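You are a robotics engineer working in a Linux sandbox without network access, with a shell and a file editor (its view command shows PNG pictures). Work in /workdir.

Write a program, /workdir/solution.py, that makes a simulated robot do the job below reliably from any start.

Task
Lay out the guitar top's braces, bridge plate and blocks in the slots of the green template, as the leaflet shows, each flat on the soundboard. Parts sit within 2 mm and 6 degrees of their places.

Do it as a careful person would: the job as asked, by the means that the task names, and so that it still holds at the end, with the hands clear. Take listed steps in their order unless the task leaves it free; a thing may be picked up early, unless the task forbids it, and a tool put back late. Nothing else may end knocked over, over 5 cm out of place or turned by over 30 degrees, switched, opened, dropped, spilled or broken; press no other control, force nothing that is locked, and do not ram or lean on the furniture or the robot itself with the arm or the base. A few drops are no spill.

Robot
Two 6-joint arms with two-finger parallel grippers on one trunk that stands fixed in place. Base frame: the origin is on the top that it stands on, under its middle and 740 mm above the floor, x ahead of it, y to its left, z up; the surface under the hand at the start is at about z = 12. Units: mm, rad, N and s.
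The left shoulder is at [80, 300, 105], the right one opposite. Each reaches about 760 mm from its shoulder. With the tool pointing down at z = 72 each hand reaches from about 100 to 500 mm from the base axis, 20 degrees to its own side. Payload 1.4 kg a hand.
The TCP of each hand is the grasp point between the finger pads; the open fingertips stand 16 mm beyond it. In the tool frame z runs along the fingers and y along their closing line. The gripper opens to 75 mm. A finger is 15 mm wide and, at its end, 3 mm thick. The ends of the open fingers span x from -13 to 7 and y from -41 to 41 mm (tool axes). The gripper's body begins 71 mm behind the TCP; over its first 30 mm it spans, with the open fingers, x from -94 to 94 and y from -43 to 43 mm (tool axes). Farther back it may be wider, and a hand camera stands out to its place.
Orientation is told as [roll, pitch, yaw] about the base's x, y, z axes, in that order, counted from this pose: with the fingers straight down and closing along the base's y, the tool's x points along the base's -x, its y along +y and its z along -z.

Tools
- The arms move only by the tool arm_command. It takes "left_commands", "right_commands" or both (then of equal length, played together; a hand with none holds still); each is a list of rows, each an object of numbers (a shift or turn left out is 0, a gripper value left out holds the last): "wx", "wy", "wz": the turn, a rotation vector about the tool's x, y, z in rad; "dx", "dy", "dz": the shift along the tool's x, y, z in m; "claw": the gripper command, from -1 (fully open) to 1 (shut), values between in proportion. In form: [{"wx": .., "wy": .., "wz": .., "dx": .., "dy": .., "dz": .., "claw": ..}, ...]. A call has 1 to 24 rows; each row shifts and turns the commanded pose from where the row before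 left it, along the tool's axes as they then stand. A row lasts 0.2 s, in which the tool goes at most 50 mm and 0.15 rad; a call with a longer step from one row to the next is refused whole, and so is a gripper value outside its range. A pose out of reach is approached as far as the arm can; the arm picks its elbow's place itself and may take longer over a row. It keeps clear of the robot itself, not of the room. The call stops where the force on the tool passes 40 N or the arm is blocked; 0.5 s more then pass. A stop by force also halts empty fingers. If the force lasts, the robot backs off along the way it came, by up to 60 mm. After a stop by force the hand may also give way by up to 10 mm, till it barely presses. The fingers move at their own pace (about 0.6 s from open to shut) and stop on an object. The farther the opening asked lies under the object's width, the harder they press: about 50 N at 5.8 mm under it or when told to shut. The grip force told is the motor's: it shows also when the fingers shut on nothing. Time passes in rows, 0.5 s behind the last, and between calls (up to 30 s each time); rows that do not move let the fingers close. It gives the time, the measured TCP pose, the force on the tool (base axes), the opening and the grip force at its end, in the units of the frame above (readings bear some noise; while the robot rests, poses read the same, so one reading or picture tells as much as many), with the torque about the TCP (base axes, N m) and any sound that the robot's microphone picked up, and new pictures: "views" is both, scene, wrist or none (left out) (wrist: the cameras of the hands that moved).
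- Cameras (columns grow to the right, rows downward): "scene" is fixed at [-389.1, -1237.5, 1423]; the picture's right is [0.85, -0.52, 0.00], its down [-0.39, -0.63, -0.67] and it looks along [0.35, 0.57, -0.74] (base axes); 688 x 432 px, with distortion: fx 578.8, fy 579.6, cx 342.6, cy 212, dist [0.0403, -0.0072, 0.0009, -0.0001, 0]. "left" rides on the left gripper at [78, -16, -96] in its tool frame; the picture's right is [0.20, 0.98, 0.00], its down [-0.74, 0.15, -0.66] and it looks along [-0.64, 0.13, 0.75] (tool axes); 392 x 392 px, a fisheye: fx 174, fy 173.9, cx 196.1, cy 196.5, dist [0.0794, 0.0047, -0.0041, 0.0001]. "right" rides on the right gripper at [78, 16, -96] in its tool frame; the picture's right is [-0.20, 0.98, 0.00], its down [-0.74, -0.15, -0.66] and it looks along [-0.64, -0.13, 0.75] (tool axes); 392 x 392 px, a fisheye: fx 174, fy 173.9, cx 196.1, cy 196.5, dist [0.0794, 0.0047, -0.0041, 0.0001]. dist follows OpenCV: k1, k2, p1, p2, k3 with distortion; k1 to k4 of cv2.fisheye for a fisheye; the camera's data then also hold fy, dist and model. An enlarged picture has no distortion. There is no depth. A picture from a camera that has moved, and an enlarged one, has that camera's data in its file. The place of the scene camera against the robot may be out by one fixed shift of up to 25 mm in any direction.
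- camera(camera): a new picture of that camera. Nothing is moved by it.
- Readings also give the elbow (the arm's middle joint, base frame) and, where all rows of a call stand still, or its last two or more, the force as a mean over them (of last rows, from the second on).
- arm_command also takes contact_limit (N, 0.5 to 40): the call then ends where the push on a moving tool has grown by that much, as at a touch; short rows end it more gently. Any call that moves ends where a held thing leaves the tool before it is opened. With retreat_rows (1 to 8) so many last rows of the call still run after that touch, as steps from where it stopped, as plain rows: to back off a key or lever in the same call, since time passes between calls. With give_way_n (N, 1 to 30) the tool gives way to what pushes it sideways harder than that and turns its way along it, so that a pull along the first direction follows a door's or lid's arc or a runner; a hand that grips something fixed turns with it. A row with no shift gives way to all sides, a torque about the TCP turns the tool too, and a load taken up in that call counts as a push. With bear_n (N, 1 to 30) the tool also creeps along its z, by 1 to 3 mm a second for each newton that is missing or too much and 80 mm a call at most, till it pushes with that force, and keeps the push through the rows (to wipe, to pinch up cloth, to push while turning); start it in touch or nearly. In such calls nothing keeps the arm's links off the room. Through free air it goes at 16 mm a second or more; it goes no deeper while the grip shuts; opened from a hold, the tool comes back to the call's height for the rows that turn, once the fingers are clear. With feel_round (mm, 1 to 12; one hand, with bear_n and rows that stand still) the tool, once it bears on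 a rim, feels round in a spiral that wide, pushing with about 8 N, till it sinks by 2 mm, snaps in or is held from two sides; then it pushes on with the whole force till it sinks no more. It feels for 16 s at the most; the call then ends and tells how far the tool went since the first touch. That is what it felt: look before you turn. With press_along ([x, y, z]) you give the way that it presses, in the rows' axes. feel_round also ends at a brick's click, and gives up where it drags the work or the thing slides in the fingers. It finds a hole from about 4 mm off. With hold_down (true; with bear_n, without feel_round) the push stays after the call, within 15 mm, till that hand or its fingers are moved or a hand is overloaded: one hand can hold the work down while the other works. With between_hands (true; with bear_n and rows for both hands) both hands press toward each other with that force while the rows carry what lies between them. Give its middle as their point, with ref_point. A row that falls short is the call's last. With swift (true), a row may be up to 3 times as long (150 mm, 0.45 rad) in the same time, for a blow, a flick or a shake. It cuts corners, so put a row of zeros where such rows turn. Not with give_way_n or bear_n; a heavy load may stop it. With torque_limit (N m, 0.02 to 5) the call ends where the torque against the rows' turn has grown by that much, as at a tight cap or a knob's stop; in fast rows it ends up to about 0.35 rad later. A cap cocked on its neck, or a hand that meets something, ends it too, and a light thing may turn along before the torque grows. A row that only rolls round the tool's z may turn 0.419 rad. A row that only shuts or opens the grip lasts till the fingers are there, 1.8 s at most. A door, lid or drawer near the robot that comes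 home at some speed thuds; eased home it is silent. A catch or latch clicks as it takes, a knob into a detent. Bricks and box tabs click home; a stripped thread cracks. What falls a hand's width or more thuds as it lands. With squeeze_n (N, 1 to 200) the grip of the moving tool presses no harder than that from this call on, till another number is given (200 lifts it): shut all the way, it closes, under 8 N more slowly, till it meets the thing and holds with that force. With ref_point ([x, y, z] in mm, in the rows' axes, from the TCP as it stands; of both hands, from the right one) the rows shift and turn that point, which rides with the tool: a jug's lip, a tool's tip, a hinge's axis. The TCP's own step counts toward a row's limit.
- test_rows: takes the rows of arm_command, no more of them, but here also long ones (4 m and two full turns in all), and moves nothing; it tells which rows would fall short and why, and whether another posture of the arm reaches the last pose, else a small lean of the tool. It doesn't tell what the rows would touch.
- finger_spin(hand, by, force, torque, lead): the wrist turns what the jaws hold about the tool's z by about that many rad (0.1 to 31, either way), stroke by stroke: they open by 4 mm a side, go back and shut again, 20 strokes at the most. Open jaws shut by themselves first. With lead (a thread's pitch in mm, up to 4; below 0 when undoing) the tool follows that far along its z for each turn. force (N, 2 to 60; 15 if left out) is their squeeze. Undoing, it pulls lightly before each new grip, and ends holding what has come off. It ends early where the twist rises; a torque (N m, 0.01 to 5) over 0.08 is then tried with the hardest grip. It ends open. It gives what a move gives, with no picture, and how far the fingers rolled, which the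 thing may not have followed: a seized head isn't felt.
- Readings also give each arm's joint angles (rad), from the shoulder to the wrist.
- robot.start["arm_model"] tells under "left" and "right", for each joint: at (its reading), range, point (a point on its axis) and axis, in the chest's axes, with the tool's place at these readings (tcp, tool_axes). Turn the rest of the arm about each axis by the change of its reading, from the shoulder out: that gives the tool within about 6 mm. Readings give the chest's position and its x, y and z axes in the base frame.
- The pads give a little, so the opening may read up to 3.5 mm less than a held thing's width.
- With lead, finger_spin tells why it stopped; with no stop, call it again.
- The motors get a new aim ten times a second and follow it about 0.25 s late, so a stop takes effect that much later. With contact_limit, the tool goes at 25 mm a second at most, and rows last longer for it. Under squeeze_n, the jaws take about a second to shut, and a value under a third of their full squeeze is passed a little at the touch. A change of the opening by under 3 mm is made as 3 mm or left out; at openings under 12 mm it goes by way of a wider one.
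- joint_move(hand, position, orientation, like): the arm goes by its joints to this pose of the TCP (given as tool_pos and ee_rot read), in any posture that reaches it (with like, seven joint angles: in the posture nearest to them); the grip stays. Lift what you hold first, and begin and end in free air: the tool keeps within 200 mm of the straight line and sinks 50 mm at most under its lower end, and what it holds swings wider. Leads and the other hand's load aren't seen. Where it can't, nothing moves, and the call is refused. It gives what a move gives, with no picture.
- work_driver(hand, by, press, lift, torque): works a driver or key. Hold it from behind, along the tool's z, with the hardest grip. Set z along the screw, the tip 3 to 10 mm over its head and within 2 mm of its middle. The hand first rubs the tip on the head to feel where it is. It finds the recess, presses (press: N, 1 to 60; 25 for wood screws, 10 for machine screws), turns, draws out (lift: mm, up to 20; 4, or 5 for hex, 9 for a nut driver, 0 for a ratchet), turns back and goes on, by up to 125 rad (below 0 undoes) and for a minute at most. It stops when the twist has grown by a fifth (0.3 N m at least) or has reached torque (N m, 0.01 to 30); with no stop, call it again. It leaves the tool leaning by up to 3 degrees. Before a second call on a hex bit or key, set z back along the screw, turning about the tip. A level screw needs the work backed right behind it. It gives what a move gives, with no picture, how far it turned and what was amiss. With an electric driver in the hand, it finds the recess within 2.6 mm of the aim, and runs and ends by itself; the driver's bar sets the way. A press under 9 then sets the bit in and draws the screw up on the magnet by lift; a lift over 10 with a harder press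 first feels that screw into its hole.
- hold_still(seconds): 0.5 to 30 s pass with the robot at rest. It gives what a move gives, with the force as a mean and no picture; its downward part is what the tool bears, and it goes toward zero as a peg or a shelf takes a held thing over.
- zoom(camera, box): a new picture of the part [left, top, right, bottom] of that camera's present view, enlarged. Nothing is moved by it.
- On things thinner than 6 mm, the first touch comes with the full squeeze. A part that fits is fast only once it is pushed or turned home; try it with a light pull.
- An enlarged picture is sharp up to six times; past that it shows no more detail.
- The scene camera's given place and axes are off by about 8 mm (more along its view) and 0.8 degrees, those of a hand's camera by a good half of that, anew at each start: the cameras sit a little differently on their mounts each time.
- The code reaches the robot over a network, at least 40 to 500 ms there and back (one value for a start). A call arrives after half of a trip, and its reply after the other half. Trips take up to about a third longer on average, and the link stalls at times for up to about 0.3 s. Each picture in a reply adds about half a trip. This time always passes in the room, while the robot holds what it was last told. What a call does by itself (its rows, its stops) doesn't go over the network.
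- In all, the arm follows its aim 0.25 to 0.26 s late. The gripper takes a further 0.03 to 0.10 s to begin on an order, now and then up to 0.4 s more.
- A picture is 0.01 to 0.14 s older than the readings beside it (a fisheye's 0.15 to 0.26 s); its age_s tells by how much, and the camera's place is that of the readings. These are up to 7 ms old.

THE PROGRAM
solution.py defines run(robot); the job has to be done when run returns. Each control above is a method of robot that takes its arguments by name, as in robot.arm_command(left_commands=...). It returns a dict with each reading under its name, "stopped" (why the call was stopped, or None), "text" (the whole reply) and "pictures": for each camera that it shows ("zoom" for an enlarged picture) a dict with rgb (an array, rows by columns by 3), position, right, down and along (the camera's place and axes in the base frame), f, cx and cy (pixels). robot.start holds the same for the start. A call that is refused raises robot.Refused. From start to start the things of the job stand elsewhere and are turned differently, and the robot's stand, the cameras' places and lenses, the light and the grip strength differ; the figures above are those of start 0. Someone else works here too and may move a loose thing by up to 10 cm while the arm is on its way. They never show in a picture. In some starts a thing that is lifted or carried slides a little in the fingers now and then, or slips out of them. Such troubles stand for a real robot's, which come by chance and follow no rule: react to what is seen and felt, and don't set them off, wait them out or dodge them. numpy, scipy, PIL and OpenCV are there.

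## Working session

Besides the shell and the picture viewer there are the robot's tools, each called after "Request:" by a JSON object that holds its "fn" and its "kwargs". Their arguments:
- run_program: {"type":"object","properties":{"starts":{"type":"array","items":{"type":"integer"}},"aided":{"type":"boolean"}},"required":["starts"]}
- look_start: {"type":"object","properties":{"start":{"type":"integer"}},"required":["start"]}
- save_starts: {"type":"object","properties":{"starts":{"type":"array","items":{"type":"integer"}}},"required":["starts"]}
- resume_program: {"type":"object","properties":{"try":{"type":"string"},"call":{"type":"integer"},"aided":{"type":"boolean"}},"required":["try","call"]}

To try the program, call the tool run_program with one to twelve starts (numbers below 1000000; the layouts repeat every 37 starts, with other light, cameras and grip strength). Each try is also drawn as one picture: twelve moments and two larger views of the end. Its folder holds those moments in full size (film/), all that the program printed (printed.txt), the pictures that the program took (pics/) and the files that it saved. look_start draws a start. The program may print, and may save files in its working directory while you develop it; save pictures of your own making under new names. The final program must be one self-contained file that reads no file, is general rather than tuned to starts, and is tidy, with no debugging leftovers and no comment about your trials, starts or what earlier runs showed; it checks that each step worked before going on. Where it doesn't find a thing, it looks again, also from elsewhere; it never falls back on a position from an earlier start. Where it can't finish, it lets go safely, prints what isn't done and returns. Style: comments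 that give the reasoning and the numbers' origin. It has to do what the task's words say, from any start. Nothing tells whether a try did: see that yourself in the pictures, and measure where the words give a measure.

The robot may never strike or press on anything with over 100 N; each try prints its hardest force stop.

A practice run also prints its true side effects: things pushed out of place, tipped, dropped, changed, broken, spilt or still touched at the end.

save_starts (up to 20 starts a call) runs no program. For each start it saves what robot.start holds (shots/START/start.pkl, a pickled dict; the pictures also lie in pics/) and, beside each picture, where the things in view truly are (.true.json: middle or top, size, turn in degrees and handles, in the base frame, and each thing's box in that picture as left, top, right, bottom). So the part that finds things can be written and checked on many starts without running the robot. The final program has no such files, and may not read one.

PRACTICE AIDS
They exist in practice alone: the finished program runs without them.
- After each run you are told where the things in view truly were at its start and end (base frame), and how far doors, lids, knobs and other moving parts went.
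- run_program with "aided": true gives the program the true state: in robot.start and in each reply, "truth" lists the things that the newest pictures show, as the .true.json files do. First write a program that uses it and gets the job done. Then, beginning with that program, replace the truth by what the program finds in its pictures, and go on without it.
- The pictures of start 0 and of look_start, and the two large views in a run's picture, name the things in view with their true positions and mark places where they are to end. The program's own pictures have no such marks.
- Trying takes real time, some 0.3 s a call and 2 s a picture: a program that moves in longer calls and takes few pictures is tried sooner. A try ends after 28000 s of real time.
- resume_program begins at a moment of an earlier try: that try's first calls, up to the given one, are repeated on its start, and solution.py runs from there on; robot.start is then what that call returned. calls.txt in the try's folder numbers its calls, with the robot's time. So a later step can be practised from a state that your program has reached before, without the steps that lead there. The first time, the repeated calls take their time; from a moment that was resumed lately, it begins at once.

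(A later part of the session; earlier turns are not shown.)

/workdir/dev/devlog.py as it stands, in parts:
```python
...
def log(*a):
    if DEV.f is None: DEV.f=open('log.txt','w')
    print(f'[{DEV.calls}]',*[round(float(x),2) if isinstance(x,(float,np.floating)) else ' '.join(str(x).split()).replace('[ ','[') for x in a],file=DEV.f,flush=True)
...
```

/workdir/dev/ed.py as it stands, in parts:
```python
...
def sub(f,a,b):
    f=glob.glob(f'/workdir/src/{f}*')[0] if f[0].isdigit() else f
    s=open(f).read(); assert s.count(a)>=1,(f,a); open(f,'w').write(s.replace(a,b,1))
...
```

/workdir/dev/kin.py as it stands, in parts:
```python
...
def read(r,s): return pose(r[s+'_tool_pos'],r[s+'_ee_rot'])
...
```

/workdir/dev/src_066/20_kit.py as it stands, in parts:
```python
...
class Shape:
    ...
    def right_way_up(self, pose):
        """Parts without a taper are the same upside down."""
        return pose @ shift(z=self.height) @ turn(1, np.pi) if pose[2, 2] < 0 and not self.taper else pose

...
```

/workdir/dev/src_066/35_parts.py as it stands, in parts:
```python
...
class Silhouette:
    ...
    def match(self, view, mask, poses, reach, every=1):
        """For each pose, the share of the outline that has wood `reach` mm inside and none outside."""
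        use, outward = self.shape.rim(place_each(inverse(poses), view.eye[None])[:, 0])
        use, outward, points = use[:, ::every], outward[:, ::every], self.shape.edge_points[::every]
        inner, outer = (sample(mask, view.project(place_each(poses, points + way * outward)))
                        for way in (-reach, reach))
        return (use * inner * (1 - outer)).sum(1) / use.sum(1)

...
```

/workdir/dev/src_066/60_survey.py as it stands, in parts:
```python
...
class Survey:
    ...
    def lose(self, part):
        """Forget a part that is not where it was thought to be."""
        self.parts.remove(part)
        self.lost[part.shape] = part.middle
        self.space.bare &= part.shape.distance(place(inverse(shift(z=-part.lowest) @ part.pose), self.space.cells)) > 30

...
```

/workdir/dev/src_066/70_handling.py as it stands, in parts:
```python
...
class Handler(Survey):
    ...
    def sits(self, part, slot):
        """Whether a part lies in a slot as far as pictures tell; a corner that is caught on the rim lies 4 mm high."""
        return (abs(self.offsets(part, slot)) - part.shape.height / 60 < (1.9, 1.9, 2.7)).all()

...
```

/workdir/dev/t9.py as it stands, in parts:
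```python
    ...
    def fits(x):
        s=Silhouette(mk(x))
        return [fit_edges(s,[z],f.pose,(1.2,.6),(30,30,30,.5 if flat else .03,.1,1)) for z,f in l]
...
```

```bash
cd /workdir && cat src/70_handling*
```

```text
# ----------------------------------------------------------------------------------------------
# Taking a part up, laying it down and seating it
# ----------------------------------------------------------------------------------------------

CARRY_HEIGHT = 46.0  # of a carried part's underside: clear of the low things and the seated braces
RELEASE = 8.0  # how far the fingers open to let go
FULL_PITCH = 0.14  # of a part as it enters its slot


def raised(tool, rise):
    """Tool poses drawn back along the fingers till they are so much higher."""
    return tool @ shift(z=rise / tool[..., 2, 2])


def lowest(shape, poses):
    return place_each(poses, shape.corners)[..., 2].min(-1)


def lifted(shape, poses):
    """A part's poses at the carrying height over the given ones."""
    return shift(z=np.maximum(CARRY_HEIGHT - lowest(shape, poses), 15)) @ poses


def squared(stance, grip):
    """A part's pose in the tool's frame once flat pads have turned it straight and centred it."""
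    across, tips = grip[:3, :3] @ stance.across, shift(z=FINGERTIP_Z)
    grip = tips @ aligning(across, (0, across[1], 0)) @ inverse(tips) @ grip
    return shift(y=-place(grip, stance.shape.middle)[1]) @ grip


def tipped(shape, end, side, x=0.0, y=0.0, z=0.0, roll=1.0, pitch=1.0):
    """Poses of a part, in its seat's frame, with the corner at one end and side (1 or -1) lowest.

    That corner lies x and y toward its walls and z higher than when seated. Roll and pitch count
    in full tilts: at these the corner hangs 2 mm under its neighbour, and the part's first 30 mm
    alone dip into the slot.
    """
    corner = shift(end * shape.length / 2, side * shape.width / 2)
    tilt = turn(1, end * pitch * FULL_PITCH) @ turn(0, -side * roll * min(0.28, 2 / shape.width))
    return corner @ shift(end * x, side * y, z) @ tilt @ inverse(corner)


def insertion(shape, end, side, lever):
    """The poses at which a part, held `lever` mm from its leading end, is aimed to work it into its slot.

    The slot has half a mm of play and the arm errs by two. So the lowest corner is dipped in well
    away from the walls, and pushed against the side wall and then the end wall; the soft joints take
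    up what is aimed too far (0.4 N for each mm). From there the part is let down flat and rocked.
    """
    dip = 1 + lever / 30  # a long part pivots between the pads, so it can be aimed deeper
    rim = SLOT_DEPTH - 2  # the corner's height while the other side lies on the rim
    level = (dip - 1) / lever / FULL_PITCH
    return tipped(shape, end, side, *np.transpose([
        (-3, -2, 7, 1, 1), (-3, -2, rim - 0.7 * dip, 1, 1), (-3, 8, rim - 1.2 * dip, 1, 1),
        (-3, 1, -dip, 0.5, 1), (7, 1, -dip, 0.3, 1), (3, 0.5, -dip - 1, 0.3, level),
        (1, -3, -1.5, -0.3, 0), (0, 3, -1.5, 0.3, 0), (0, 0, -3, 0, 0)]))


class Handler(Survey):
    """The single steps of handling a part. Each checks itself, and raises a Setback if it has not worked."""

    def __init__(self, robot):
        super().__init__(robot)
        self.snags = []  # places where a grasp has failed

    def view_part(self, arm, part, doubt):
        """An enlarged view of what shows of a part that may lie `doubt` mm off."""
        points = place(part.pose, part.shape.edge_points)
        points = points[View(arm.first_picture, arm).shows(points)]
        if len(points) < 10:
            raise Setback(f"the {part.shape.name} is out of sight")
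        return arm.zoom(grown(points, doubt))

    def track(self, views, part, spread, wider=None, least=0.5):
        """Fit a part anew, near where it was."""
        outline = Silhouette(part.shape, self.solids(part))
        fit = outline.refit(views, part.pose, spread, spread if wider is None else wider, self.random)
        keep('track', views[-1], part.shape, part.pose, fit, outline.solids)  #DEV
        log('track', part.shape.name, fit.share, fit.count, tw(inverse(part.pose) @ fit.pose).round(1), 'z', fit.pose[2, 3])  #DEV
        if fit.share < least:
            raise Setback(f"the {part.shape.name} is not where it was")
        part.pose = fit.pose
        return fit

    def track_held(self, arm, view, square=True):
        """See how the part lies in the hand. Square pads keep it straight, but it may slide between them."""
        askew, spread = 0.05 if arm.stance.height < 8 else 0.01, arm.stance.spread
        if square:
            self.track([view], arm.part, spread(3, 0.3, 0.4, 0.02, 0.02, askew), spread(6, 0.3, 4, 0.02, 0.15, askew))
        else:
            self.track([view], arm.part, spread(5, 1, 2, 0.2, 0.1, 0.05))
        arm.grip = inverse(arm.tool) @ arm.part.pose

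    def can_take(self, arm, part, poses, grasps, slack=0.0):
        """Which grasps are feasible for a part in a pose, or in one pose each. Places that have failed come last.

        With slack, the hand may come closer to tall things, and need not be able to rise straight up.
        """
        tools, straight_up = poses @ grasps.tool, grasps.square & (slack == 0)
        away = np.where(straight_up[:, None, None], lifted(part.shape, poses) @ grasps.tool, tools)
        good = self.space.feasible(arm, [tools, raised(tools, CARRY_HEIGHT), away], grasps.opening, part, slack=slack)
        failures = (norm(tools[:, None, :2, 3] - np.reshape(self.snags, (-1, 3))[:, :2]) < 14).sum(1)
        return good & (failures == failures[good].min(initial=99))

    def can_put(self, arm, part, poses, grasps):
        tools = [pose @ inverse(grasps.grip) for pose in (poses, lifted(part.shape, poses))]
        return self.space.feasible(arm, tools, np.array([stance.width + RELEASE for stance in grasps.stance]), part)

    def can_lead(self, arm, part, seat, grips, lead, gap=2.0):
        """With which grips a part can be tipped into a seat with that corner first."""
        tools = seat @ insertion(part.shape, *lead, part.shape.length / 2)[::2, None] @ inverse(grips)
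        return self.space.feasible(arm, tools, np.full(len(grips), part.shape.width), part, None, gap)

    def feel_floor(self, arm, part, grasp):
        """Touch what lies under the fingertips, since pictures tell heights poorly. Gives the pose to shut them in."""
        tool, stance = part.pose @ grasp.tool, grasp.stance
        corners = place(tool, [(x, y * (grasp.opening / 2 + 3), FINGERTIP_Z) for x in FINGERTIP_X for y in (-1, 1)])
        planned = corners[:, 2].min()
        between = place(stance.pose @ grasp.tool, FINGERTIP_Z * UP)
        underside = place(part.pose @ inverse(stance.pose), between * [1, 0, 0])  # of the part, between the fingers
        floors = np.r_[self.floor_under(corners, -4), self.floor_under(corners, 4), [STAND_HEIGHT] * int(part.served)]
        above = shift(z=floors.max() + 4 - planned) @ tool
        if underside[2] > floors.max() + 6 or not arm.lower(above, np.ptp(floors) + 9):
            return tool
        felt = planned + (arm.tool - tool)[2, 3] + 0.3  # the hand bends by that much at a touch
        rise = np.clip(felt - floors[abs(felt - floors).argmin()], -2, 3)
        beneath = floors[abs(floors + rise - underside[2]).argmin()]
        # A level part lies on that floor, but on the template it may hang into a slot.
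        if part.level and abs(beneath + rise - underside[2]) < 4 and beneath < TEMPLATE_HEIGHT:
            rise += beneath - underside[2]
        log('floor at', felt, 'part', underside[2], np.unique(floors), 'rise', rise, 'planned', planned, part.level)  #DEV
        part.pose = shift(z=rise) @ part.pose
        proud = underside[2] + rise + stance.height - felt
        if proud < 2:
            self.snags.append(underside)
            raise Setback(f"something lies under the fingers beside the {part.shape.name}")
        if part.served:  # the fingers stay over the stand if the part lies on it, and go deep if it leans against it
            planned += 0.8 if part.level else -4
        elif proud < 4.5 and felt > BOARD_HEIGHT:  # too little stands out to keep the fingertips off the template
            return shift(z=felt - corners[:, 2].min()) @ tool
        return shift(z=max(planned + rise, felt + 0.6) - corners[:, 2].min()) @ tool

    def approach(self, arm, part, stance, tool, height):
        """Bring the hand to this height over a pose, told in a part's frame, and see on the way where the part is."""
        sway, tilt = (1.5, 0.01) if part.level else (3, 0.05)
        self.travel(arm, arm.solve(raised(part.pose @ tool, CARRY_HEIGHT)))
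        arm.settle()
        self.track([self.view_part(arm, part, 12)], part, stance.spread(5, 5, sway, tilt, tilt, 0.03), least=0.62)
        arm.glide(raised(part.pose @ tool, height), rest=3)
        self.track([self.view_part(arm, part, 6)], part, stance.spread(1, 1, 1, tilt / 2, tilt / 2, 0.02))

    def pick(self, arm, part, grasp):
        """Take a part from where it lies, or from the other hand."""
        shape, stance, handed = part.shape, grasp.stance, self.other(arm).part is part
        arm.open_to(grasp.opening)
        self.approach(arm, part, stance, grasp.tool, stance.height - grasp.tips + 3)
        tool = part.pose @ grasp.tool if stance.height > LOW_THINGS else self.feel_floor(arm, part, grasp)
        on_board = self.floor_under(part.corners).any()
        arm.reach(tool)
        if on_board:  # a part that is caught in a slot does not yield: shut slowly, so that the hand can
            arm.open_to(0, squeeze=7)
        arm.open_to(0)
        log('shut', arm.opening, tw(inverse(tool) @ arm.tool).round(1))  #DEV
        # A part that is held askew reads wider; on the template that may as well be a pinched wall of a slot.
        straight = grasp.square and part.level or on_board
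        if not -3.6 < arm.opening - stance.width < (1.5 if straight else 6):
            self.snags.append(tool[:3, 3])
            raise Setback(f"the fingers missed the {shape.name}")
        if handed:
            self.let_go(self.other(arm))
        arm.part, arm.stance, part.served = part, stance, False
        arm.grip = squared(stance, inverse(arm.tool) @ part.pose) if grasp.square and not handed else grasp.grip
        straight_up = lifted(shape, arm.tool @ arm.grip) @ inverse(arm.grip)
        arm.lift(straight_up if grasp.square else raised(arm.tool, CARRY_HEIGHT))
        self.track_held(arm, self.view_part(arm, part, 10), grasp.square and not handed)

    def drag(self, arm, part, tool, pulls):
        """Set the shut fingertips down on or by a part, and slide it by shifting their aim to each of the pulls."""
        touch = inverse(part.pose) @ shift(z=6) @ tool
        arm.open_to(0)
        self.approach(arm, part, part.stances[0], touch, 8)
        arm.lower(part.pose @ touch, 13)
        log('drag touch', (arm.tool - part.pose @ touch)[:3, 3] + 6 * UP, arm.force)  #DEV
        arm.glide(*shift(*pulls.T) @ arm.frames(arm.goal)[-1], pace=3)
        log('dragged', (arm.tool - part.pose @ touch)[:3, 3] + 6 * UP, arm.force)  #DEV
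        arm.glide(arm.tool)
        arm.lift(shift(z=CARRY_HEIGHT) @ arm.tool)

    def strokes(self, arm, part, slack):
        """Ways to rake a part toward an arm: tool poses with pulls, best first.

        The shut fingers lean over a low end and stand on the bench behind it. Pushed higher up, it would topple.
        """
        x, inward = part.shape.corners[:, 0], unit((arm.linkage.foot - part.middle) * [1, 1, 0])
        if abs(inward @ part.pose[:3, 0]) > 0.75:  # the fingers would slide off its end
            return []
        ends = np.array([part.corners[x == last].mean(0) - 4 * np.sign(last) * part.pose[:3, 0]
                         for last in (x.min(), x.max())])
        ends[:, 2], count = part.lowest, 60000
        ranges = np.transpose([(8, 33), (30, 70), (0.3, 1.05), (-0.6, 0.6), (-1.7, 1.7)])
        behind, pull, lean, aside, spin = self.random.uniform(*ranges, (count, 5)).T
        places = self.random.choice(ends, count) - np.outer(behind, inward)
        tips = flat_pose(*places.T, np.arctan2(-inward[1], -inward[0]) + aside)
        tools = tips @ turn(1, -lean) @ turn(2, spin) @ ON_FINGERTIPS
        tools = shift(z=abs(tools[:, 2, :2]) @ (6, 3)) @ tools  # onto the lowest corner of the tips
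        pulls = np.outer(pull, inward)
        outlines = place(part.pose, part.shape.outline) + pulls[:, None]
        room = np.minimum(self.space.distance_to_parts(outlines, part), self.space.distance_to_board(outlines))
        gaps = part.shape.distance(place_each(inverse(part.pose) @ tools, SHUT_FINGERS))
        rows = np.flatnonzero((room.min(1) > 8) & (gaps.min(1) > 3))
        stations = [tools[rows], raised(tools[rows], CARRY_HEIGHT + 6), shift(*pulls[rows].T) @ tools[rows]]
        rows = rows[self.space.feasible(arm, stations, np.zeros(len(rows)), part, slack=slack)]
        rows = rows[np.argsort((abs(aside) + lean + behind / 20 - pull / 50)[rows])]
        return list(zip(tools[rows], pulls[rows]))

    def draw_nearer(self, part, slack):
        """Drag a low part from afar, if that can be done: with shut fingers a hand can lean, and so reach, farther."""
        stance, arms = part.stances[0], self.nearest_first(part.middle)
        worth = stance.height < LOW_THINGS and norm(arms[0].linkage.foot - part.middle) > 480
        strokes = [(arm, *stroke) for arm in arms if worth for stroke in self.strokes(arm, part, slack)]
        if not strokes:
            return False
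        arm, tool, pull = strokes[0]
        log('plan draw', part.shape.name, arm.side, pp(tool), pull)  #DEV
        self.drag(arm, part, tool, np.outer(np.arange(7) / 6, pull) + UP)
        part.pose = shift(*pull / 2) @ part.pose  # it swings round to trail the fingers
        self.track([self.view_part(arm, part, 30)], part, stance.spread(5, 5, 1.5, 0.01, 0.01, 0.1),
                   stance.spread(12, 12, 1.5, 0.01, 0.01, 0.7), least=0.75)
        return True

    def rub_home(self, part, seat):
        """Push a thin part that is caught on its slot's rim home; too little of it stands out to be gripped."""
        spots = np.array([(x, 0, part.shape.height) for x in (-25, 25)])
        spot = max(spots, key=lambda spot: norm(place(seat, spot) - place(part.pose, spot)))
        way = (place(seat, spot) - place(part.pose, spot)) * [1, 1, 0]
        yaws = yaw_of(seat) + np.radians([90, -90, 45, 135, -45, -135])
        tools = shift(*place(part.pose, spot)) @ turn(2, yaws) @ ON_FINGERTIPS
        # Aimed 6 mm too far, the soft arm pushes hard enough; swinging that push about frees the corners.
        pulls = way + 6 * place_each(turn(2, np.radians([0, 60, 0, -60, 0])), unit(way)[None])[:, 0]
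        log('plan rub', part.shape.name, spot, way)  #DEV
        for arm in self.nearest_first(part.middle):
            good = self.space.feasible(arm, [tools, raised(tools, CARRY_HEIGHT + 6)], np.zeros(len(tools)), part)
            if good.any():
                return self.drag(arm, part, tools[good][0], pulls - 2 * UP)
        raise Setback(f"no hand gets to the {part.shape.name}")

    def let_go(self, arm):
        arm.glide(arm.tool)  # takes the strain out of the arm, which would else jump as the fingers open
        arm.part = arm.grip = None
        arm.open_to(arm.opening + RELEASE)
        arm.lift(raised(arm.tool, 35))

    def lay_down(self, arm, spot):
        """Put the held part on the bench in this pose; if that is a little tilted, it drops onto its face."""
        part = arm.part
        self.travel(arm, arm.solve(lifted(part.shape, spot) @ inverse(arm.grip)))
        arm.settle()
        touched = arm.lower(shift(z=7) @ spot @ inverse(arm.grip), 15)
        log('laid', touched, pp(inverse(spot) @ part.pose))  #DEV
        if not touched or part.lowest > 14:
            raise Setback(f"the {part.shape.name} did not come down on the bench")
        self.let_go(arm)
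        foot = part.pose @ inverse(part.stances[0].pose)
        part.pose = flat_pose(*foot[:2, 3], part.lowest / 2, yaw_of(foot)) @ part.stances[0].pose

    def sight_seat(self, arm, seat):
        """See the held part and the template from one place. Gives the seat, told in the template's frame, as seen."""
        views = [arm.look(), self.view_part(arm, arm.part, 15)]
        self.track_held(arm, views[1])
        return self.sight_template(views).pose @ seat

    def insert(self, arm, seat, end, side):
        """Work the held part into a seat, told in the base frame, with one corner first."""
        part, shape = arm.part, arm.part.shape
        # Set down askew on the rims first: that lays it level in the hand and tells its height.
        askew = seat @ shift(-3 * end, -2 * side, SLOT_DEPTH + 3)
        if shape is not UPPER_CROSS and arm.lower(askew @ inverse(arm.grip), 7):
            rest = inverse(seat) @ part.pose
            held = place(rest, inverse(arm.grip)[:3, 3] * [1, 0, 0])
            log('rim at', held[2], pp(rest))  #DEV
            if abs(held[2] - SLOT_DEPTH) < 5:
                arm.grip = inverse(arm.tool) @ seat @ flat_pose(*rest[:2, 3], SLOT_DEPTH - 0.3, yaw_of(rest))
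        tools = seat @ insertion(shape, end, side, shape.length / 2 - end * inverse(arm.grip)[0, 3]) @ inverse(arm.grip)
        c = np.array([(1, 1, 0), (-1, 1, 0)]) * shape.size / 2 * (end, side, 1)  #DEV
        def show(tag): log(tag, ((place(inverse(seat) @ arm.tool @ arm.grip, c) - c) * (end, side, 1)).round(1), 'F', (arm.force @ seat[:3, :3] * (end, side, 1)).round())  #DEV
        arm.glide(tools[0], pace=6)
        arm.glide(*tools[1:3], pace=2)
        show('side')  #DEV
        arm.glide(*tools[3:5], pace=2)
        show('end')  #DEV
        arm.glide(*tools[5:], pace=1.5)
        show('home')  #DEV

    def is_home(self, arm, seat, seen, leniency):
        """Whether the held part is in a seat, told in the template's frame and as it was seen.

        If it is gripped low, the fingertips meet the template before it is down. Then its height tells little,
        but it sinks in when let go over the slot.
        """
        held = inverse(arm.grip)[:3, 3] * [1, 0, 0]
        tips = place(inverse(arm.grip), [(x, 0, FINGERTIP_Z) for x in FINGERTIP_X])[:, 2].min()
        low = arm.part.shape.thin or tips < 2.5
        if low:
            seen = self.sight_template([arm.look()]).pose @ seat
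        off = place(inverse(seen) @ arm.part.pose, held) - held
        log('OFF', arm.part.shape.name, off.round(1), arm.force, 'tips', tips)  #DEV
        limits = (2.2, 1, 7) if low else (5, 3, 0.7 + max(SLOT_DEPTH + 0.5 - tips, 0))
        return (np.r_[abs(off[:2]), off[2]] - leniency < limits).all()

    def seat_part(self, arm, seat):
        """Carry the held part to a seat, told in the template's frame, and leave it there."""
        part, seen = arm.part, self.template_pose @ seat
        hover = shift(z=24 if part.shape is UPPER_CROSS else 12)
        leads = [lead for lead in part.shape.leads if self.can_lead(arm, part, seen, arm.grip[None], lead, -5)[0]]
        leads.sort(key=lambda lead: -lead[0] * arm.grip[0, 0])  # the end on the camera's side is seen best
        if not leads:
            raise Setback(f"the {part.shape.name} is held too awkwardly")
        self.travel(arm, arm.solve(lifted(part.shape, seen) @ inverse(arm.grip)))
        for attempt, choice in enumerate((0, 1, 0, 2, 1)):
            arm.glide(hover @ seen @ inverse(arm.grip), pace=8)
            arm.settle()
            seen = self.sight_seat(arm, seat)
            self.insert(arm, seen, *leads[choice % len(leads)])
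            if self.is_home(arm, seat, seen, 0.15 * attempt):
                self.let_go(arm)
                return
        raise Setback(f"the {part.shape.name} does not go into its slot")

    def nearest_seat(self, part, slot):
        seats = [self.template_pose @ seat for seat in slot.seats]
        return min(seats, key=lambda seat: norm(seat[:3, 0] - part.pose[:3, 0]))

    def offsets(self, part, slot):
        """How far each corner of a part lies from its place in a slot."""
        return place(inverse(self.nearest_seat(part, slot)), part.corners) - part.shape.corners

    def sits(self, part, slot):
        """Whether a part lies in a slot as far as pictures tell; a corner that is caught on the rim lies 4 mm high."""
        return (abs(self.offsets(part, slot)) - part.shape.height / 60 < (1.9, 1.9, 2.7)).all()

    def view_aslant(self, arm, part, slant):
        """An enlarged view of a part on the template from one of its sides."""
        self.look_at(arm, part.corners, 190 + 0.3 * part.shape.length, unit(UP + slant * part.pose[:3, 1]))
        view = arm.zoom(grown(part.corners, 20))
        self.pin([arm.look(), view])
        return view

    def toppled_fits(self, views, part, seat):
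        """Fits of a part that may have fallen over by its slot, and lie on its side or with its top in the slot."""
        shape, spread = part.shape, (3, 3, 3, 0.15, 0.1, 0.1)
        for roll in np.radians([-130, -90, -45, 45, 90, 130]):
            pose = turn(0, roll) @ shift(*-shape.middle)
            pose = seat @ shift(z=SLOT_DEPTH - 1 - lowest(shape, pose)) @ pose
            yield Silhouette(shape, self.solids(part)).refit(views, pose, spread, spread, self.random)

    def inspect(self, part, slot):
        """Look for a part at a slot. Note that it sits in it, where else it lies, or that it is lost.

        It takes views from two sides to tell a part that lies too high from one that lies aside.
        """
        seat, views, fits = self.nearest_seat(part, slot), [], []
        near, far = self.nearest_first(seat[:3, 3])
        part.slot = None
        for arm, slant in ((near, 0.7), (near, -0.7), (far, 0.7), (far, -0.7), (near, 0.4), (near, -0.4),
                           (near, 1.1), (near, -1.1), (far, 1.1), (far, -1.1)):
            with contextlib.suppress(Setback):
                part.pose = seat
                views.append(self.view_aslant(arm, part, slant))
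                if np.ptp([np.arctan2(*place(inverse(seat), view.eye)[1:]) for view in views]) > 0.4:
                    fits.append(self.track(views, part, (1, 1, 2, 0.05, 0.05, 0.01), (4, 4, 3, 0.3, 0.1, 0.03), 0))
                    log('INSPECT', part.shape.name, len(views), abs(place(inverse(seat), part.corners) - part.shape.corners).max(0).round(1))  #DEV
                    if fits[-1].share > 0.6 and self.sits(part, slot):
                        part.pose, part.slot = seat, slot
                        return
            if len(fits) > 3 or sum(fit.share > 0.6 for fit in fits) > 1:
                break
        if fits and not part.shape.thin:
            fits += self.toppled_fits(views, part, seat)
        log('RIVALS', [(round(float(f.error), 2), round(float(f.share), 2), pp(inverse(seat) @ f.pose)[3]) for f in fits])  #DEV
        best = min(fits, key=lambda fit: fit.error + oddness(fit.pose), default=Fit(seat))
        if best.share > 0.6:
            part.pose = part.shape.right_way_up(best.pose)
        else:
            part.pose = seat
            self.lose(part)
```

```bash
cd /workdir && python - <<'E'
import glob,re,collections
d=collections.defaultdict(list)
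for f in sorted(glob.glob('runs/0[56]*_start*/log.txt')):
    L=open(f).read().split('\n')
    for i,l in enumerate(L):
        if 'INSPECT' in l:
            m=re.match(r'\[\d+\] track (.*?) ([\d.]+) (\d+) \[',L[i-1])
            if m:
                o=[float(x) for x in re.findall(r'[\d.]+',l[l.rindex('['):])]
                if max(o[:2])<2.1 and o[2]<2.9 and float(m[2])>0.6: d[m[1]].append(float(m[2]))
import numpy as np
for k,v in d.items(): print(k,len(v),np.percentile(v,[0,2,10,50]).round(2),np.mean(np.array(v)<0.8).round(3))
E
cat dev/t81.py
```

```text
flat brace 51 [0.71 0.78 0.84 0.94] 0.039
bridge plate 56 [0.82 0.82 0.86 0.92] 0.0
lower cross brace 106 [0.84 0.87 0.92 0.96] 0.0
upper cross brace 57 [0.85 0.86 0.88 0.95] 0.0
long finger brace 110 [0.74 0.8  0.84 0.92] 0.018
short finger brace 111 [0.65 0.8  0.86 0.92] 0.018
long tone bar 58 [0.9  0.91 0.93 0.97] 0.0
short tone bar 58 [0.86 0.88 0.89 0.95] 0.0
transverse bar 55 [0.84 0.91 0.95 0.98] 0.0
neck block 53 [0.64 0.68 0.78 0.98] 0.132
end block 56 [0.61 0.62 0.7  0.86] 0.339
from lib import *
run='063_start1008'
for cp,ns in ((688,(678,682,687)),(734,(710,713,721)),(765,(744,747,752)),(1388,(1370,1373))):
    job=load_checkpoint(f'/workdir/runs/{run}/cp/{cp}.pkl',FakeRobot(rstart(run)))[0]; job.__class__=Job
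    arms={a.side:a for a in job.arms}; V=[]
    for tag,n,views,fit in kept(run,lambda t,n:t=='sight' and (n in ns or cp==1388 and 1366<n<1374)):
        v=views[1]; a=arms[v.side]; v.rgb=np.minimum(v.rgb*a.gains,255*min(a.gains[0],1)); v.bench_hue,v.bench_warmth=a.bench_hue,a.bench_warmth
        v.correct(job.template_pose@inverse(fit.pose)); V.append(v)
    slot=SLOTS[7 if cp<1388 else 11]; part=job.loose(slot) if cp<1388 else [p for p in job.parts if p.slot is slot][0]; seat=job.nearest_seat(part,slot); part.pose=seat
    t=time.time(); fits=[job.track(V,part,(1,1,2,.05,.05,.01),(4,4,3,.3,.1,.03),0)]; fits+=job.toppled_fits(V,part,seat)
    print(cp,len(V),round(time.time()-t,1),[(round(float(f.error+oddness(f.pose)),2),round(float(f.share),2),int(pp(inverse(seat)@f.pose)[3])) for f in fits])
```

```bash
cd /workdir && PYTHONPATH=dev python - <<'E'
from ed import *
sub('70','''        part.slot = None
        for arm, slant in ((near, 0.7)''','''        part.slot = None
        convincing = 0.6 if part.shape.thin or part.shape.tall else 0.8  # a toppled brace can fit two thirds
        for arm, slant in ((near, 0.7)''')
sub('70','''if fits[-1].share > 0.6 and self.sits(part, slot):''','''if fits[-1].share > convincing and self.sits(part, slot):''')
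sub('70','''        if best.share > 0.6:
            part.pose = part.shape.right_way_up(best.pose)
        else:
            part.pose = seat
            self.lose(part)''','''        part.pose = part.shape.right_way_up(best.pose) if best.share > 0.6 else seat
        if best.share <= 0.6:
            self.lose(part)
        elif self.sits(part, slot):
            part.pose, part.slot = seat, slot''')
E
grep -n "def right_way_up" -A12 src/20_kit.py; python build.py; tail -32 src/70_handling.py
```

```text
96:    def right_way_up(self, pose):
97-        """Parts without a taper are the same upside down."""
98-        return pose @ shift(z=self.height) @ turn(1, np.pi) if pose[2, 2] < 0 and not self.taper else pose
99-
100-    def rim(self, eyes):
101-        """For eyes in the part's frame: which edge points are on its outline, and the way out of that."""
102-        sight = eyes[..., None, :] - self.edge_points
103-        outward = unit(np.cross(self.edge_ways, sight))
104-        outward *= np.sign(dot(outward, self.faces_a + self.faces_b))[..., None]
105-        return dot(sight, self.faces_a) * dot(sight, self.faces_b) < 0, outward
106-
107-    def contour(self, eye):
108-        """Points of its outline as an eye sees it, each with the way along and the way out."""
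2717 lines

    def inspect(self, part, slot):
        """Look for a part at a slot. Note that it sits in it, where else it lies, or that it is lost.

        It takes views from two sides to tell a part that lies too high from one that lies aside.
        """
        seat, views, fits = self.nearest_seat(part, slot), [], []
        near, far = self.nearest_first(seat[:3, 3])
        part.slot = None
        convincing = 0.6 if part.shape.thin or part.shape.tall else 0.8  # a toppled brace can fit two thirds
        for arm, slant in ((near, 0.7), (near, -0.7), (far, 0.7), (far, -0.7), (near, 0.4), (near, -0.4),
                           (near, 1.1), (near, -1.1), (far, 1.1), (far, -1.1)):
            with contextlib.suppress(Setback):
                part.pose = seat
                views.append(self.view_aslant(arm, part, slant))
                if np.ptp([np.arctan2(*place(inverse(seat), view.eye)[1:]) for view in views]) > 0.4:
                    fits.append(self.track(views, part, (1, 1, 2, 0.05, 0.05, 0.01), (4, 4, 3, 0.3, 0.1, 0.03), 0))
                    log('INSPECT', part.shape.name, len(views), abs(place(inverse(seat), part.corners) - part.shape.corners).max(0).round(1))  #DEV
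                    if fits[-1].share > convincing and self.sits(part, slot):
                        part.pose, part.slot = seat, slot
                        return
            if len(fits) > 3 or sum(fit.share > 0.6 for fit in fits) > 1:
                break
        if fits and not part.shape.thin:
            fits += self.toppled_fits(views, part, seat)
        log('RIVALS', [(round(float(f.error), 2), round(float(f.share), 2), pp(inverse(seat) @ f.pose)[3]) for f in fits])  #DEV
        best = min(fits, key=lambda fit: fit.error + oddness(fit.pose), default=Fit(seat))
        part.pose = part.shape.right_way_up(best.pose) if best.share > 0.6 else seat
        if best.share <= 0.6:
            self.lose(part)
        elif self.sits(part, slot):
            part.pose, part.slot = seat, slot
```

Request:
{"fn": "run_program", "kwargs": {"starts": [1037,1041,1008,112,1060,25,39,106]}}

```text
start 1037: the program ran to its end; ended at 2207 s after 1101 calls; force stops 0; side effects: none; picture: runs/067_start1037/film.png
truly, at the start (base frame, mm): lower cross brace middle [538.0, 294.0, 8.0], turned -48.0 degrees; upper cross brace middle [162.0, -18.0, 8.0], turned -45.0 degrees; transverse bar middle [712.0, 381.0, 8.0], turned 140.0 degrees; flat brace middle [526.0, 373.0, 3.0], turned -49.0 degrees; long tone bar middle [246.0, 316.0, 7.0], turned -123.0 degrees; short tone bar middle [210.0, -239.0, 7.0], turned -121.0 degrees; long finger brace middle [651.0, 332.0, 6.0], turned -120.0 degrees; short finger brace middle [422.0, 593.0, 6.0], turned -108.0 degrees; short finger brace middle [337.0, -205.0, 6.0], turned -65.0 degrees; bridge plate middle [160.0, -155.0, 10.0], turned -39.0 degrees; neck block middle [310.0, 539.0, 29.0],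 turned 148.0 degrees; end block middle [714.0, 284.0, 33.0], turned -31.0 degrees; leaflet middle [538.0, -52.0, 133.0], turned -133.0 degrees; pole piece middle [657.0, 581.0, 19.0], turned -135.0 degrees; pole piece middle [689.0, 549.0, 19.0], turned -135.0 degrees; maple spacer middle [738.0, 513.0, 5.0], turned -132.0 degrees
truly, at the end (base frame, mm): lower cross brace middle [371.0, 113.0, 23.0], turned -90.0 degrees; upper cross brace middle [330.0, 153.0, 23.0], turned -180.0 degrees; transverse bar middle [451.0, 233.0, 23.0], turned -45.0 degrees; flat brace middle [467.0, 250.0, 18.0], turned -45.0 degrees; long tone bar middle [274.0, 73.0, 22.0], turned 155.0 degrees; short tone bar middle [285.0, 24.0, 22.0], turned -25.0 degrees; long finger brace middle [286.0, 190.0, 21.0], turned 90.0 degrees; short finger brace middle [240.0, 181.0, 21.0], turned 90.0 degrees; long finger brace middle [408.0, 69.0, 21.0], turned 1.0 degrees; short finger brace middle [399.0, 23.0, 21.0], turned -180.0 degrees; bridge plate middle [329.0, 111.0, 17.0], turned -135.0 degrees; neck block middle [486.0, 269.0, 44.0], turned 45.0 degrees; end block middle [223.0, 5.0, 48.0], turned -135.0 degrees
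Setback with the flat brace: something lies under the fingers beside the flat brace.
All parts sit in their slots.

start 1041: the program ran to its end; ended at 2251 s after 1168 calls; force stops 0; side effects: none; picture: runs/067_start1041/film.png
truly, at the start (base frame, mm): lower cross brace middle [123.0, -135.0, 8.0], turned 13.0 degrees; upper cross brace middle [174.0, -453.0, 8.0], turned 86.0 degrees; transverse bar middle [377.0, -103.0, 8.0], turned 5.0 degrees; flat brace middle [251.0, -51.0, 3.0], turned -6.0 degrees; long tone bar middle [411.0, -860.0, 7.0], turned 21.0 degrees; short tone bar middle [321.0, -573.0, 7.0], turned 6.0 degrees; long finger brace middle [129.0, -48.0, 6.0], turned -94.0 degrees; short finger brace middle [284.0, 83.0, 6.0], turned 111.0 degrees; long finger brace middle [332.0, -735.0, 6.0], turned -50.0 degrees; short finger brace middle [323.0, -618.0, 6.0], turned 151.0 degrees; bridge plate middle [419.0, -697.0, 10.0], turned 0.0 degrees; neck block middle [212.0, 97.0, 29.0], turned -123.0 degrees; end block middle [509.0, -22.0, 33.0], turned 2.0 degrees; pickup cover middle [429.0, 240.0, 12.0], turned -95.0 degrees; maple spacer middle [359.0, 285.0, 5.0], turned -93.0 degrees; pole piece middle [299.0, 295.0, 19.0], turned -90.0 degrees
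truly, at the end (base frame, mm): lower cross brace middle [382.0, -358.0, 23.0], turned -45.0 degrees; upper cross brace middle [325.0, -359.0, 23.0], turned -135.0 degrees; transverse bar middle [353.0, -216.0, 23.0], turned 0.0 degrees; flat brace middle [353.0, -193.0, 18.0], turned -180.0 degrees; long tone bar middle [341.0, -456.0, 22.0], turned -160.0 degrees; short tone bar middle [384.0, -482.0, 22.0], turned 20.0 degrees; long finger brace middle [268.0, -362.0, 21.0], turned 135.0 degrees; short finger brace middle [241.0, -401.0, 21.0], turned -45.0 degrees; long finger brace middle [440.0, -363.0, 21.0], turned 45.0 degrees; short finger brace middle [466.0, -401.0, 21.0], turned -135.0 degrees; bridge plate middle [354.0, -389.0, 17.0], turned -90.0 degrees; neck block middle [354.0, -167.0, 44.0], turned 90.0 degrees; end block middle [354.0, -539.0, 48.0], turned -90.0 degrees; pole piece middle [299.0, 215.0, 19.0], turned -90.0 degrees; pole piece middle [254.0, 175.0, 19.0], turned -90.0 degrees; pole piece middle [299.0, 175.0, 19.0], turned -90.0 degrees
Setback with the flat brace: something lies under the fingers beside the flat brace.
Setback with the flat brace: the flat brace is not where it was.
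Setback with the long tone bar: the fingers missed the long tone bar.
The long tone bar has to be set upright.
The long tone bar has to be set upright.
The long tone bar has to be set upright.
All parts sit in their slots.

start 1008: the program ran to its end; ended at 2421 s after 1141 calls; force stops 0; side effects: none; picture: runs/067_start1008/film.png
truly, at the start (base frame, mm): lower cross brace middle [146.0, -44.0, 8.0], turned 108.0 degrees; upper cross brace middle [217.0, -429.0, 8.0], turned 18.0 degrees; transverse bar middle [159.0, 244.0, 8.0], turned -101.0 degrees; flat brace middle [253.0, 124.0, 3.0], turned 0.0 degrees; long tone bar middle [350.0, -595.0, 7.0], turned 97.0 degrees; short tone bar middle [164.0, -556.0, 7.0], turned -172.0 degrees; long finger brace middle [382.0, 288.0, 6.0], turned -165.0 degrees; short finger brace middle [437.0, 183.0, 6.0], turned -19.0 degrees; long finger brace middle [607.0, -437.0, 6.0], turned 114.0 degrees; short finger brace middle [287.0, -544.0, 6.0], turned 8.0 degrees; bridge plate middle [419.0, -497.0, 10.0], turned 0.0 degrees; neck block middle [241.0, 263.0, 29.0], turned 167.0 degrees; end block middle [505.0, 252.0, 33.0], turned 5.0 degrees; maple spacer middle [359.0, 385.0, 5.0], turned -87.0 degrees; pole piece middle [299.0, 375.0, 19.0], turned -90.0 degrees; pickup cover middle [429.0, 440.0, 12.0], turned -95.0 degrees
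truly, at the end (base frame, mm): lower cross brace middle [382.0, -158.0, 23.0], turned -45.0 degrees; upper cross brace middle [325.0, -159.0, 23.0], turned -135.0 degrees; transverse bar middle [355.0, -16.0, 23.0], turned 0.0 degrees; flat brace middle [354.0, 7.0, 18.0], turned 0.0 degrees; short tone bar middle [383.0, -282.0, 22.0], turned 20.0 degrees; long finger brace middle [268.0, -163.0, 21.0], turned 135.0 degrees; short finger brace middle [242.0, -201.0, 21.0], turned 135.0 degrees; bridge plate middle [354.0, -189.0, 17.0], turned -90.0 degrees; neck block middle [354.0, 32.0, 44.0], turned 90.0 degrees; end block middle [354.0, -338.0, 48.0], turned 90.0 degrees; bar magnet middle [247.0, 630.0, 5.0], turned -86.0 degrees; maple spacer middle [359.0, 485.0, 5.0], turned -93.0 degrees; maple spacer middle [359.0, 385.0, 5.0], turned -87.0 degrees; pickup cover middle [429.0, 440.0, 12.0], turned -95.0 degrees; pickup base plate middle [254.0, 795.0, 18.0], turned -90.0 degrees
Setback with the lower cross brace: the lower cross brace is not where it was.
Setback with the transverse bar: the transverse bar is not where it was.
All parts sit in their slots.

start 112: the program ran to its end; ended at 2726 s after 1177 calls; force stops 0; side effects: none; picture: runs/067_start112/film.png
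truly, at the start (base frame, mm): lower cross brace middle [538.0, 294.0, 8.0], turned -48.0 degrees; upper cross brace middle [162.0, -18.0, 8.0], turned -45.0 degrees; transverse bar middle [712.0, 381.0, 8.0], turned 140.0 degrees; flat brace middle [526.0, 373.0, 3.0], turned -49.0 degrees; long tone bar middle [246.0, 316.0, 7.0], turned -123.0 degrees; short tone bar middle [210.0, -239.0, 7.0], turned -121.0 degrees; long finger brace middle [651.0, 332.0, 6.0], turned -120.0 degrees; short finger brace middle [422.0, 593.0, 6.0], turned -108.0 degrees; long finger brace middle [54.0, -107.0, 6.0], turned 84.0 degrees; short finger brace middle [337.0, -205.0, 6.0], turned -65.0 degrees; bridge plate middle [160.0, -155.0, 10.0], turned -39.0 degrees; neck block middle [310.0, 539.0, 29.0], turned 148.0 degrees; end block middle [714.0, 284.0, 33.0], turned -31.0 degrees; leaflet middle [538.0, -52.0, 133.0], turned -133.0 degrees; pole piece middle [657.0, 581.0, 19.0], turned -135.0 degrees; pole piece middle [689.0, 549.0, 19.0], turned -135.0 degrees
truly, at the end (base frame, mm): lower cross brace middle [371.0, 113.0, 23.0], turned -90.0 degrees; upper cross brace middle [331.0, 153.0, 23.0], turned 180.0 degrees; transverse bar middle [451.0, 233.0, 23.0], turned 135.0 degrees; flat brace middle [467.0, 250.0, 18.0], turned -45.0 degrees; long tone bar middle [273.0, 73.0, 22.0], turned 155.0 degrees; short tone bar middle [285.0, 24.0, 22.0], turned -25.0 degrees; long finger brace middle [287.0, 190.0, 21.0], turned -90.0 degrees; short finger brace middle [241.0, 181.0, 21.0], turned 90.0 degrees; long finger brace middle [409.0, 69.0, 21.0], turned -179.0 degrees; short finger brace middle [400.0, 22.0, 21.0], turned -180.0 degrees; bridge plate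 middle [329.0, 110.0, 17.0], turned -135.0 degrees; neck block middle [485.0, 268.0, 44.0], turned 45.0 degrees; end block middle [223.0, 6.0, 48.0], turned 45.0 degrees
Setback with the flat brace: something lies under the fingers beside the flat brace.
Setback with the end block: the end block does not go into its slot.
All parts sit in their slots.

start 1060: the program ran to its end; ended at 2006 s after 965 calls; force stops 0; side effects: none; picture: runs/067_start1060/film.png
truly, at the start (base frame, mm): lower cross brace middle [360.0, -7.0, 8.0], turned 9.0 degrees; upper cross brace middle [380.0, -488.0, 8.0], turned -175.0 degrees; transverse bar middle [286.0, 46.0, 8.0], turned -3.0 degrees; flat brace middle [399.0, 143.0, 3.0], turned -8.0 degrees; long tone bar middle [65.0, -484.0, 7.0], turned -78.0 degrees; short tone bar middle [154.0, -577.0, 7.0], turned -97.0 degrees; long finger brace middle [181.0, 118.0, 6.0], turned 58.0 degrees; short finger brace middle [122.0, -77.0, 6.0], turned 66.0 degrees; long finger brace middle [326.0, -653.0, 6.0], turned -108.0 degrees; short finger brace middle [189.0, -473.0, 6.0], turned 160.0 degrees; bridge plate middle [419.0, -597.0, 10.0], turned 0.0 degrees; neck block middle [116.0, 67.0, 29.0], turned -53.0 degrees; end block middle [553.0, 113.0, 33.0], turned -34.0 degrees; pickup cover middle [429.0, 340.0, 12.0], turned -95.0 degrees; maple spacer middle [359.0, 285.0, 5.0], turned -87.0 degrees; pole piece middle [299.0, 315.0, 19.0], turned -90.0 degrees
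truly, at the end (base frame, mm): lower cross brace middle [382.0, -258.0, 23.0], turned -45.0 degrees; upper cross brace middle [326.0, -259.0, 23.0], turned -135.0 degrees; transverse bar middle [354.0, -116.0, 23.0], turned 0.0 degrees; flat brace middle [354.0, -93.0, 18.0], turned -180.0 degrees; long tone bar middle [342.0, -355.0, 22.0], turned 20.0 degrees; short tone bar middle [383.0, -382.0, 22.0], turned 20.0 degrees; long finger brace middle [268.0, -263.0, 21.0], turned -45.0 degrees; short finger brace middle [242.0, -302.0, 21.0], turned -45.0 degrees; long finger brace middle [440.0, -263.0, 21.0], turned 45.0 degrees; short finger brace middle [467.0, -302.0, 21.0], turned -135.0 degrees; bridge plate middle [354.0, -289.0, 17.0], turned -90.0 degrees; neck block middle [354.0, -67.0, 44.0], turned 90.0 degrees; end block middle [354.0, -438.0, 48.0], turned -90.0 degrees; pole piece middle [254.0, 315.0, 19.0], turned -90.0 degrees; pole piece middle [254.0, 275.0, 19.0], turned -90.0 degrees; maple spacer middle [359.0, 385.0, 5.0], turned -93.0 degrees
Setback with the short finger brace: the right arm was stopped: the part has left the hand.
The short finger brace has to be set upright.
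The short finger brace has to be set upright.
All parts sit in their slots.

start 25: the program ran to its end; ended at 2123 s after 1131 calls; force stops 0; side effects: none; picture: runs/067_start25/film.png
truly, at the start (base frame, mm): lower cross brace middle [363.0, 4.0, 8.0], turned 179.0 degrees; upper cross brace middle [349.0, -488.0, 8.0], turned 1.0 degrees; transverse bar middle [326.0, 54.0, 8.0], turned 3.0 degrees; flat brace middle [327.0, 146.0, 3.0], turned 25.0 degrees; long tone bar middle [287.0, -587.0, 7.0], turned 43.0 degrees; short tone bar middle [133.0, -488.0, 7.0], turned -53.0 degrees; long finger brace middle [471.0, 114.0, 6.0], turned 108.0 degrees; short finger brace middle [455.0, 199.0, 6.0], turned -136.0 degrees; long finger brace middle [276.0, -739.0, 6.0], turned -101.0 degrees; short finger brace middle [570.0, -572.0, 6.0], turned -29.0 degrees; bridge plate middle [419.0, -597.0, 10.0], turned 0.0 degrees; neck block middle [597.0, -23.0, 29.0], turned -125.0 degrees; end block middle [558.0, 125.0, 33.0], turned -30.0 degrees; pickup cover middle [429.0, 340.0, 12.0], turned -95.0 degrees; maple spacer middle [359.0, 285.0, 5.0], turned -87.0 degrees; pole piece middle [299.0, 315.0, 19.0], turned -90.0 degrees
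truly, at the end (base frame, mm): lower cross brace middle [382.0, -258.0, 23.0], turned -45.0 degrees; upper cross brace middle [325.0, -259.0, 23.0], turned -135.0 degrees; transverse bar middle [353.0, -116.0, 23.0], turned 0.0 degrees; flat brace middle [353.0, -93.0, 18.0], turned 180.0 degrees; long tone bar middle [341.0, -355.0, 22.0], turned -160.0 degrees; short tone bar middle [384.0, -382.0, 22.0], turned 20.0 degrees; long finger brace middle [440.0, -263.0, 21.0], turned 45.0 degrees; short finger brace middle [241.0, -301.0, 21.0], turned -44.0 degrees; long finger brace middle [268.0, -263.0, 21.0], turned -45.0 degrees; short finger brace middle [467.0, -301.0, 21.0], turned 45.0 degrees; bridge plate middle [355.0, -289.0, 17.0], turned -91.0 degrees; neck block middle [354.0, -67.0, 44.0], turned -90.0 degrees; end block middle [354.0, -438.0, 48.0], turned -90.0 degrees; pole piece middle [254.0, 395.0, 19.0], turned -90.0 degrees; pole piece middle [254.0, 355.0, 19.0], turned -90.0 degrees; pole piece middle [299.0, 395.0, 19.0], turned -90.0 degrees
Setback with the flat brace: the right arm was stopped: the part has left the hand.
Setback with the neck block: the left arm was stopped: the part has left the hand.
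All parts sit in their slots.

start 39: the program ran to its end; ended at 2170 s after 1138 calls; force stops 1, the hardest at 44 N; side effects: none; picture: runs/067_start39/film.png
truly, at the start (base frame, mm): lower cross brace middle [164.0, -158.0, 8.0], turned -9.0 degrees; upper cross brace middle [416.0, -629.0, 8.0], turned -5.0 degrees; transverse bar middle [234.0, 5.0, 8.0], turned -16.0 degrees; flat brace middle [160.0, -66.0, 10.0], turned -13.0 degrees; long tone bar middle [140.0, -847.0, 7.0], turned -15.0 degrees; short tone bar middle [124.0, -650.0, 7.0], turned 172.0 degrees; long finger brace middle [589.0, -58.0, 6.0], turned 36.0 degrees; short finger brace middle [465.0, -71.0, 6.0], turned -32.0 degrees; long finger brace middle [46.0, -459.0, 6.0], turned -73.0 degrees; short finger brace middle [503.0, -712.0, 6.0], turned -98.0 degrees; bridge plate middle [375.0, -750.0, 10.0], turned 3.0 degrees; neck block middle [349.0, -96.0, 29.0], turned 0.0 degrees; end block middle [391.0, -14.0, 33.0], turned -2.0 degrees; pickup cover middle [379.0, 190.0, 12.0], turned -95.0 degrees; leaflet middle [538.0, 380.0, 133.0], turned -90.0 degrees; maple spacer middle [309.0, 235.0, 5.0], turned -93.0 degrees
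truly, at the end (base frame, mm): lower cross brace middle [333.0, -409.0, 23.0], turned -45.0 degrees; upper cross brace middle [276.0, -408.0, 23.0], turned -135.0 degrees; transverse bar middle [304.0, -266.0, 23.0], turned 180.0 degrees; flat brace middle [303.0, -243.0, 18.0], turned 0.0 degrees; long tone bar middle [291.0, -505.0, 22.0], turned -160.0 degrees; short tone bar middle [334.0, -532.0, 22.0], turned 20.0 degrees; long finger brace middle [217.0, -412.0, 21.0], turned 135.0 degrees; short finger brace middle [192.0, -452.0, 21.0], turned -45.0 degrees; long finger brace middle [391.0, -412.0, 21.0], turned -135.0 degrees; short finger brace middle [417.0, -452.0, 21.0], turned 45.0 degrees; bridge plate middle [304.0, -439.0, 17.0], turned -90.0 degrees; neck block middle [304.0, -217.0, 44.0], turned -90.0 degrees; end block middle [304.0, -589.0, 48.0], turned -90.0 degrees; pole piece middle [249.0, 245.0, 19.0], turned -90.0 degrees; pole piece middle [249.0, 205.0, 19.0], turned -90.0 degrees; pole piece middle [204.0, 165.0, 19.0], turned -90.0 degrees
Setback with the bridge plate: the fingers missed the bridge plate.
Setback with the bridge plate: the right arm was stopped: stopped in row 1 (right hand): the force on the tool passed its limit at 44 N (the readings are from after the stop); the commanded pose is now the measured one.
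Setback with the upper cross brace: the upper cross brace is not where it was.
All parts sit in their slots.

start 106: the program ran to its end; ended at 2139 s after 1018 calls; force stops 0; side effects: none; picture: runs/067_start106/film.png
truly, at the start (base frame, mm): lower cross brace middle [350.0, 331.0, 8.0], turned -5.0 degrees; upper cross brace middle [446.0, -157.0, 8.0], turned 179.0 degrees; transverse bar middle [439.0, 373.0, 8.0], turned -3.0 degrees; flat brace middle [245.0, 457.0, 7.0], turned -4.0 degrees; long tone bar middle [231.0, -201.0, 7.0], turned 3.0 degrees; short tone bar middle [482.0, -330.0, 7.0], turned -4.0 degrees; long finger brace middle [97.0, 463.0, 6.0], turned 145.0 degrees; short finger brace middle [149.0, 257.0, 6.0], turned 93.0 degrees; long finger brace middle [375.0, -241.0, 6.0], turned -95.0 degrees; short finger brace middle [533.0, -211.0, 6.0], turned -73.0 degrees; bridge plate middle [419.0, -247.0, 10.0], turned 0.0 degrees; neck block middle [361.0, 497.0, 29.0], turned 111.0 degrees; end block middle [432.0, 496.0, 33.0], turned -45.0 degrees; leaflet middle [624.0, 103.0, 133.0], turned -86.0 degrees; pole piece middle [299.0, 625.0, 19.0], turned -90.0 degrees; maple spacer middle [359.0, 635.0, 5.0], turned -87.0 degrees
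truly, at the end (base frame, mm): lower cross brace middle [382.0, 92.0, 23.0], turned -45.0 degrees; upper cross brace middle [326.0, 92.0, 23.0], turned -135.0 degrees; transverse bar middle [354.0, 234.0, 23.0], turned 0.0 degrees; flat brace middle [353.0, 257.0, 18.0], turned 0.0 degrees; long tone bar middle [343.0, -5.0, 22.0], turned 20.0 degrees; short tone bar middle [384.0, -32.0, 22.0], turned 20.0 degrees; long finger brace middle [267.0, 88.0, 21.0], turned 135.0 degrees; short finger brace middle [242.0, 48.0, 21.0], turned 135.0 degrees; bridge plate middle [354.0, 61.0, 17.0], turned -90.0 degrees; neck block middle [354.0, 284.0, 44.0], turned 90.0 degrees; end block middle [354.0, -88.0, 48.0], turned -90.0 degrees; maple spacer middle [359.0, 635.0, 5.0], turned -87.0 degrees
Setback with the flat brace: the fingers missed the flat brace.
Setback with the flat brace: the fingers missed the flat brace.
Setback with the flat brace: something lies under the fingers beside the flat brace.
All parts sit in their slots.
```

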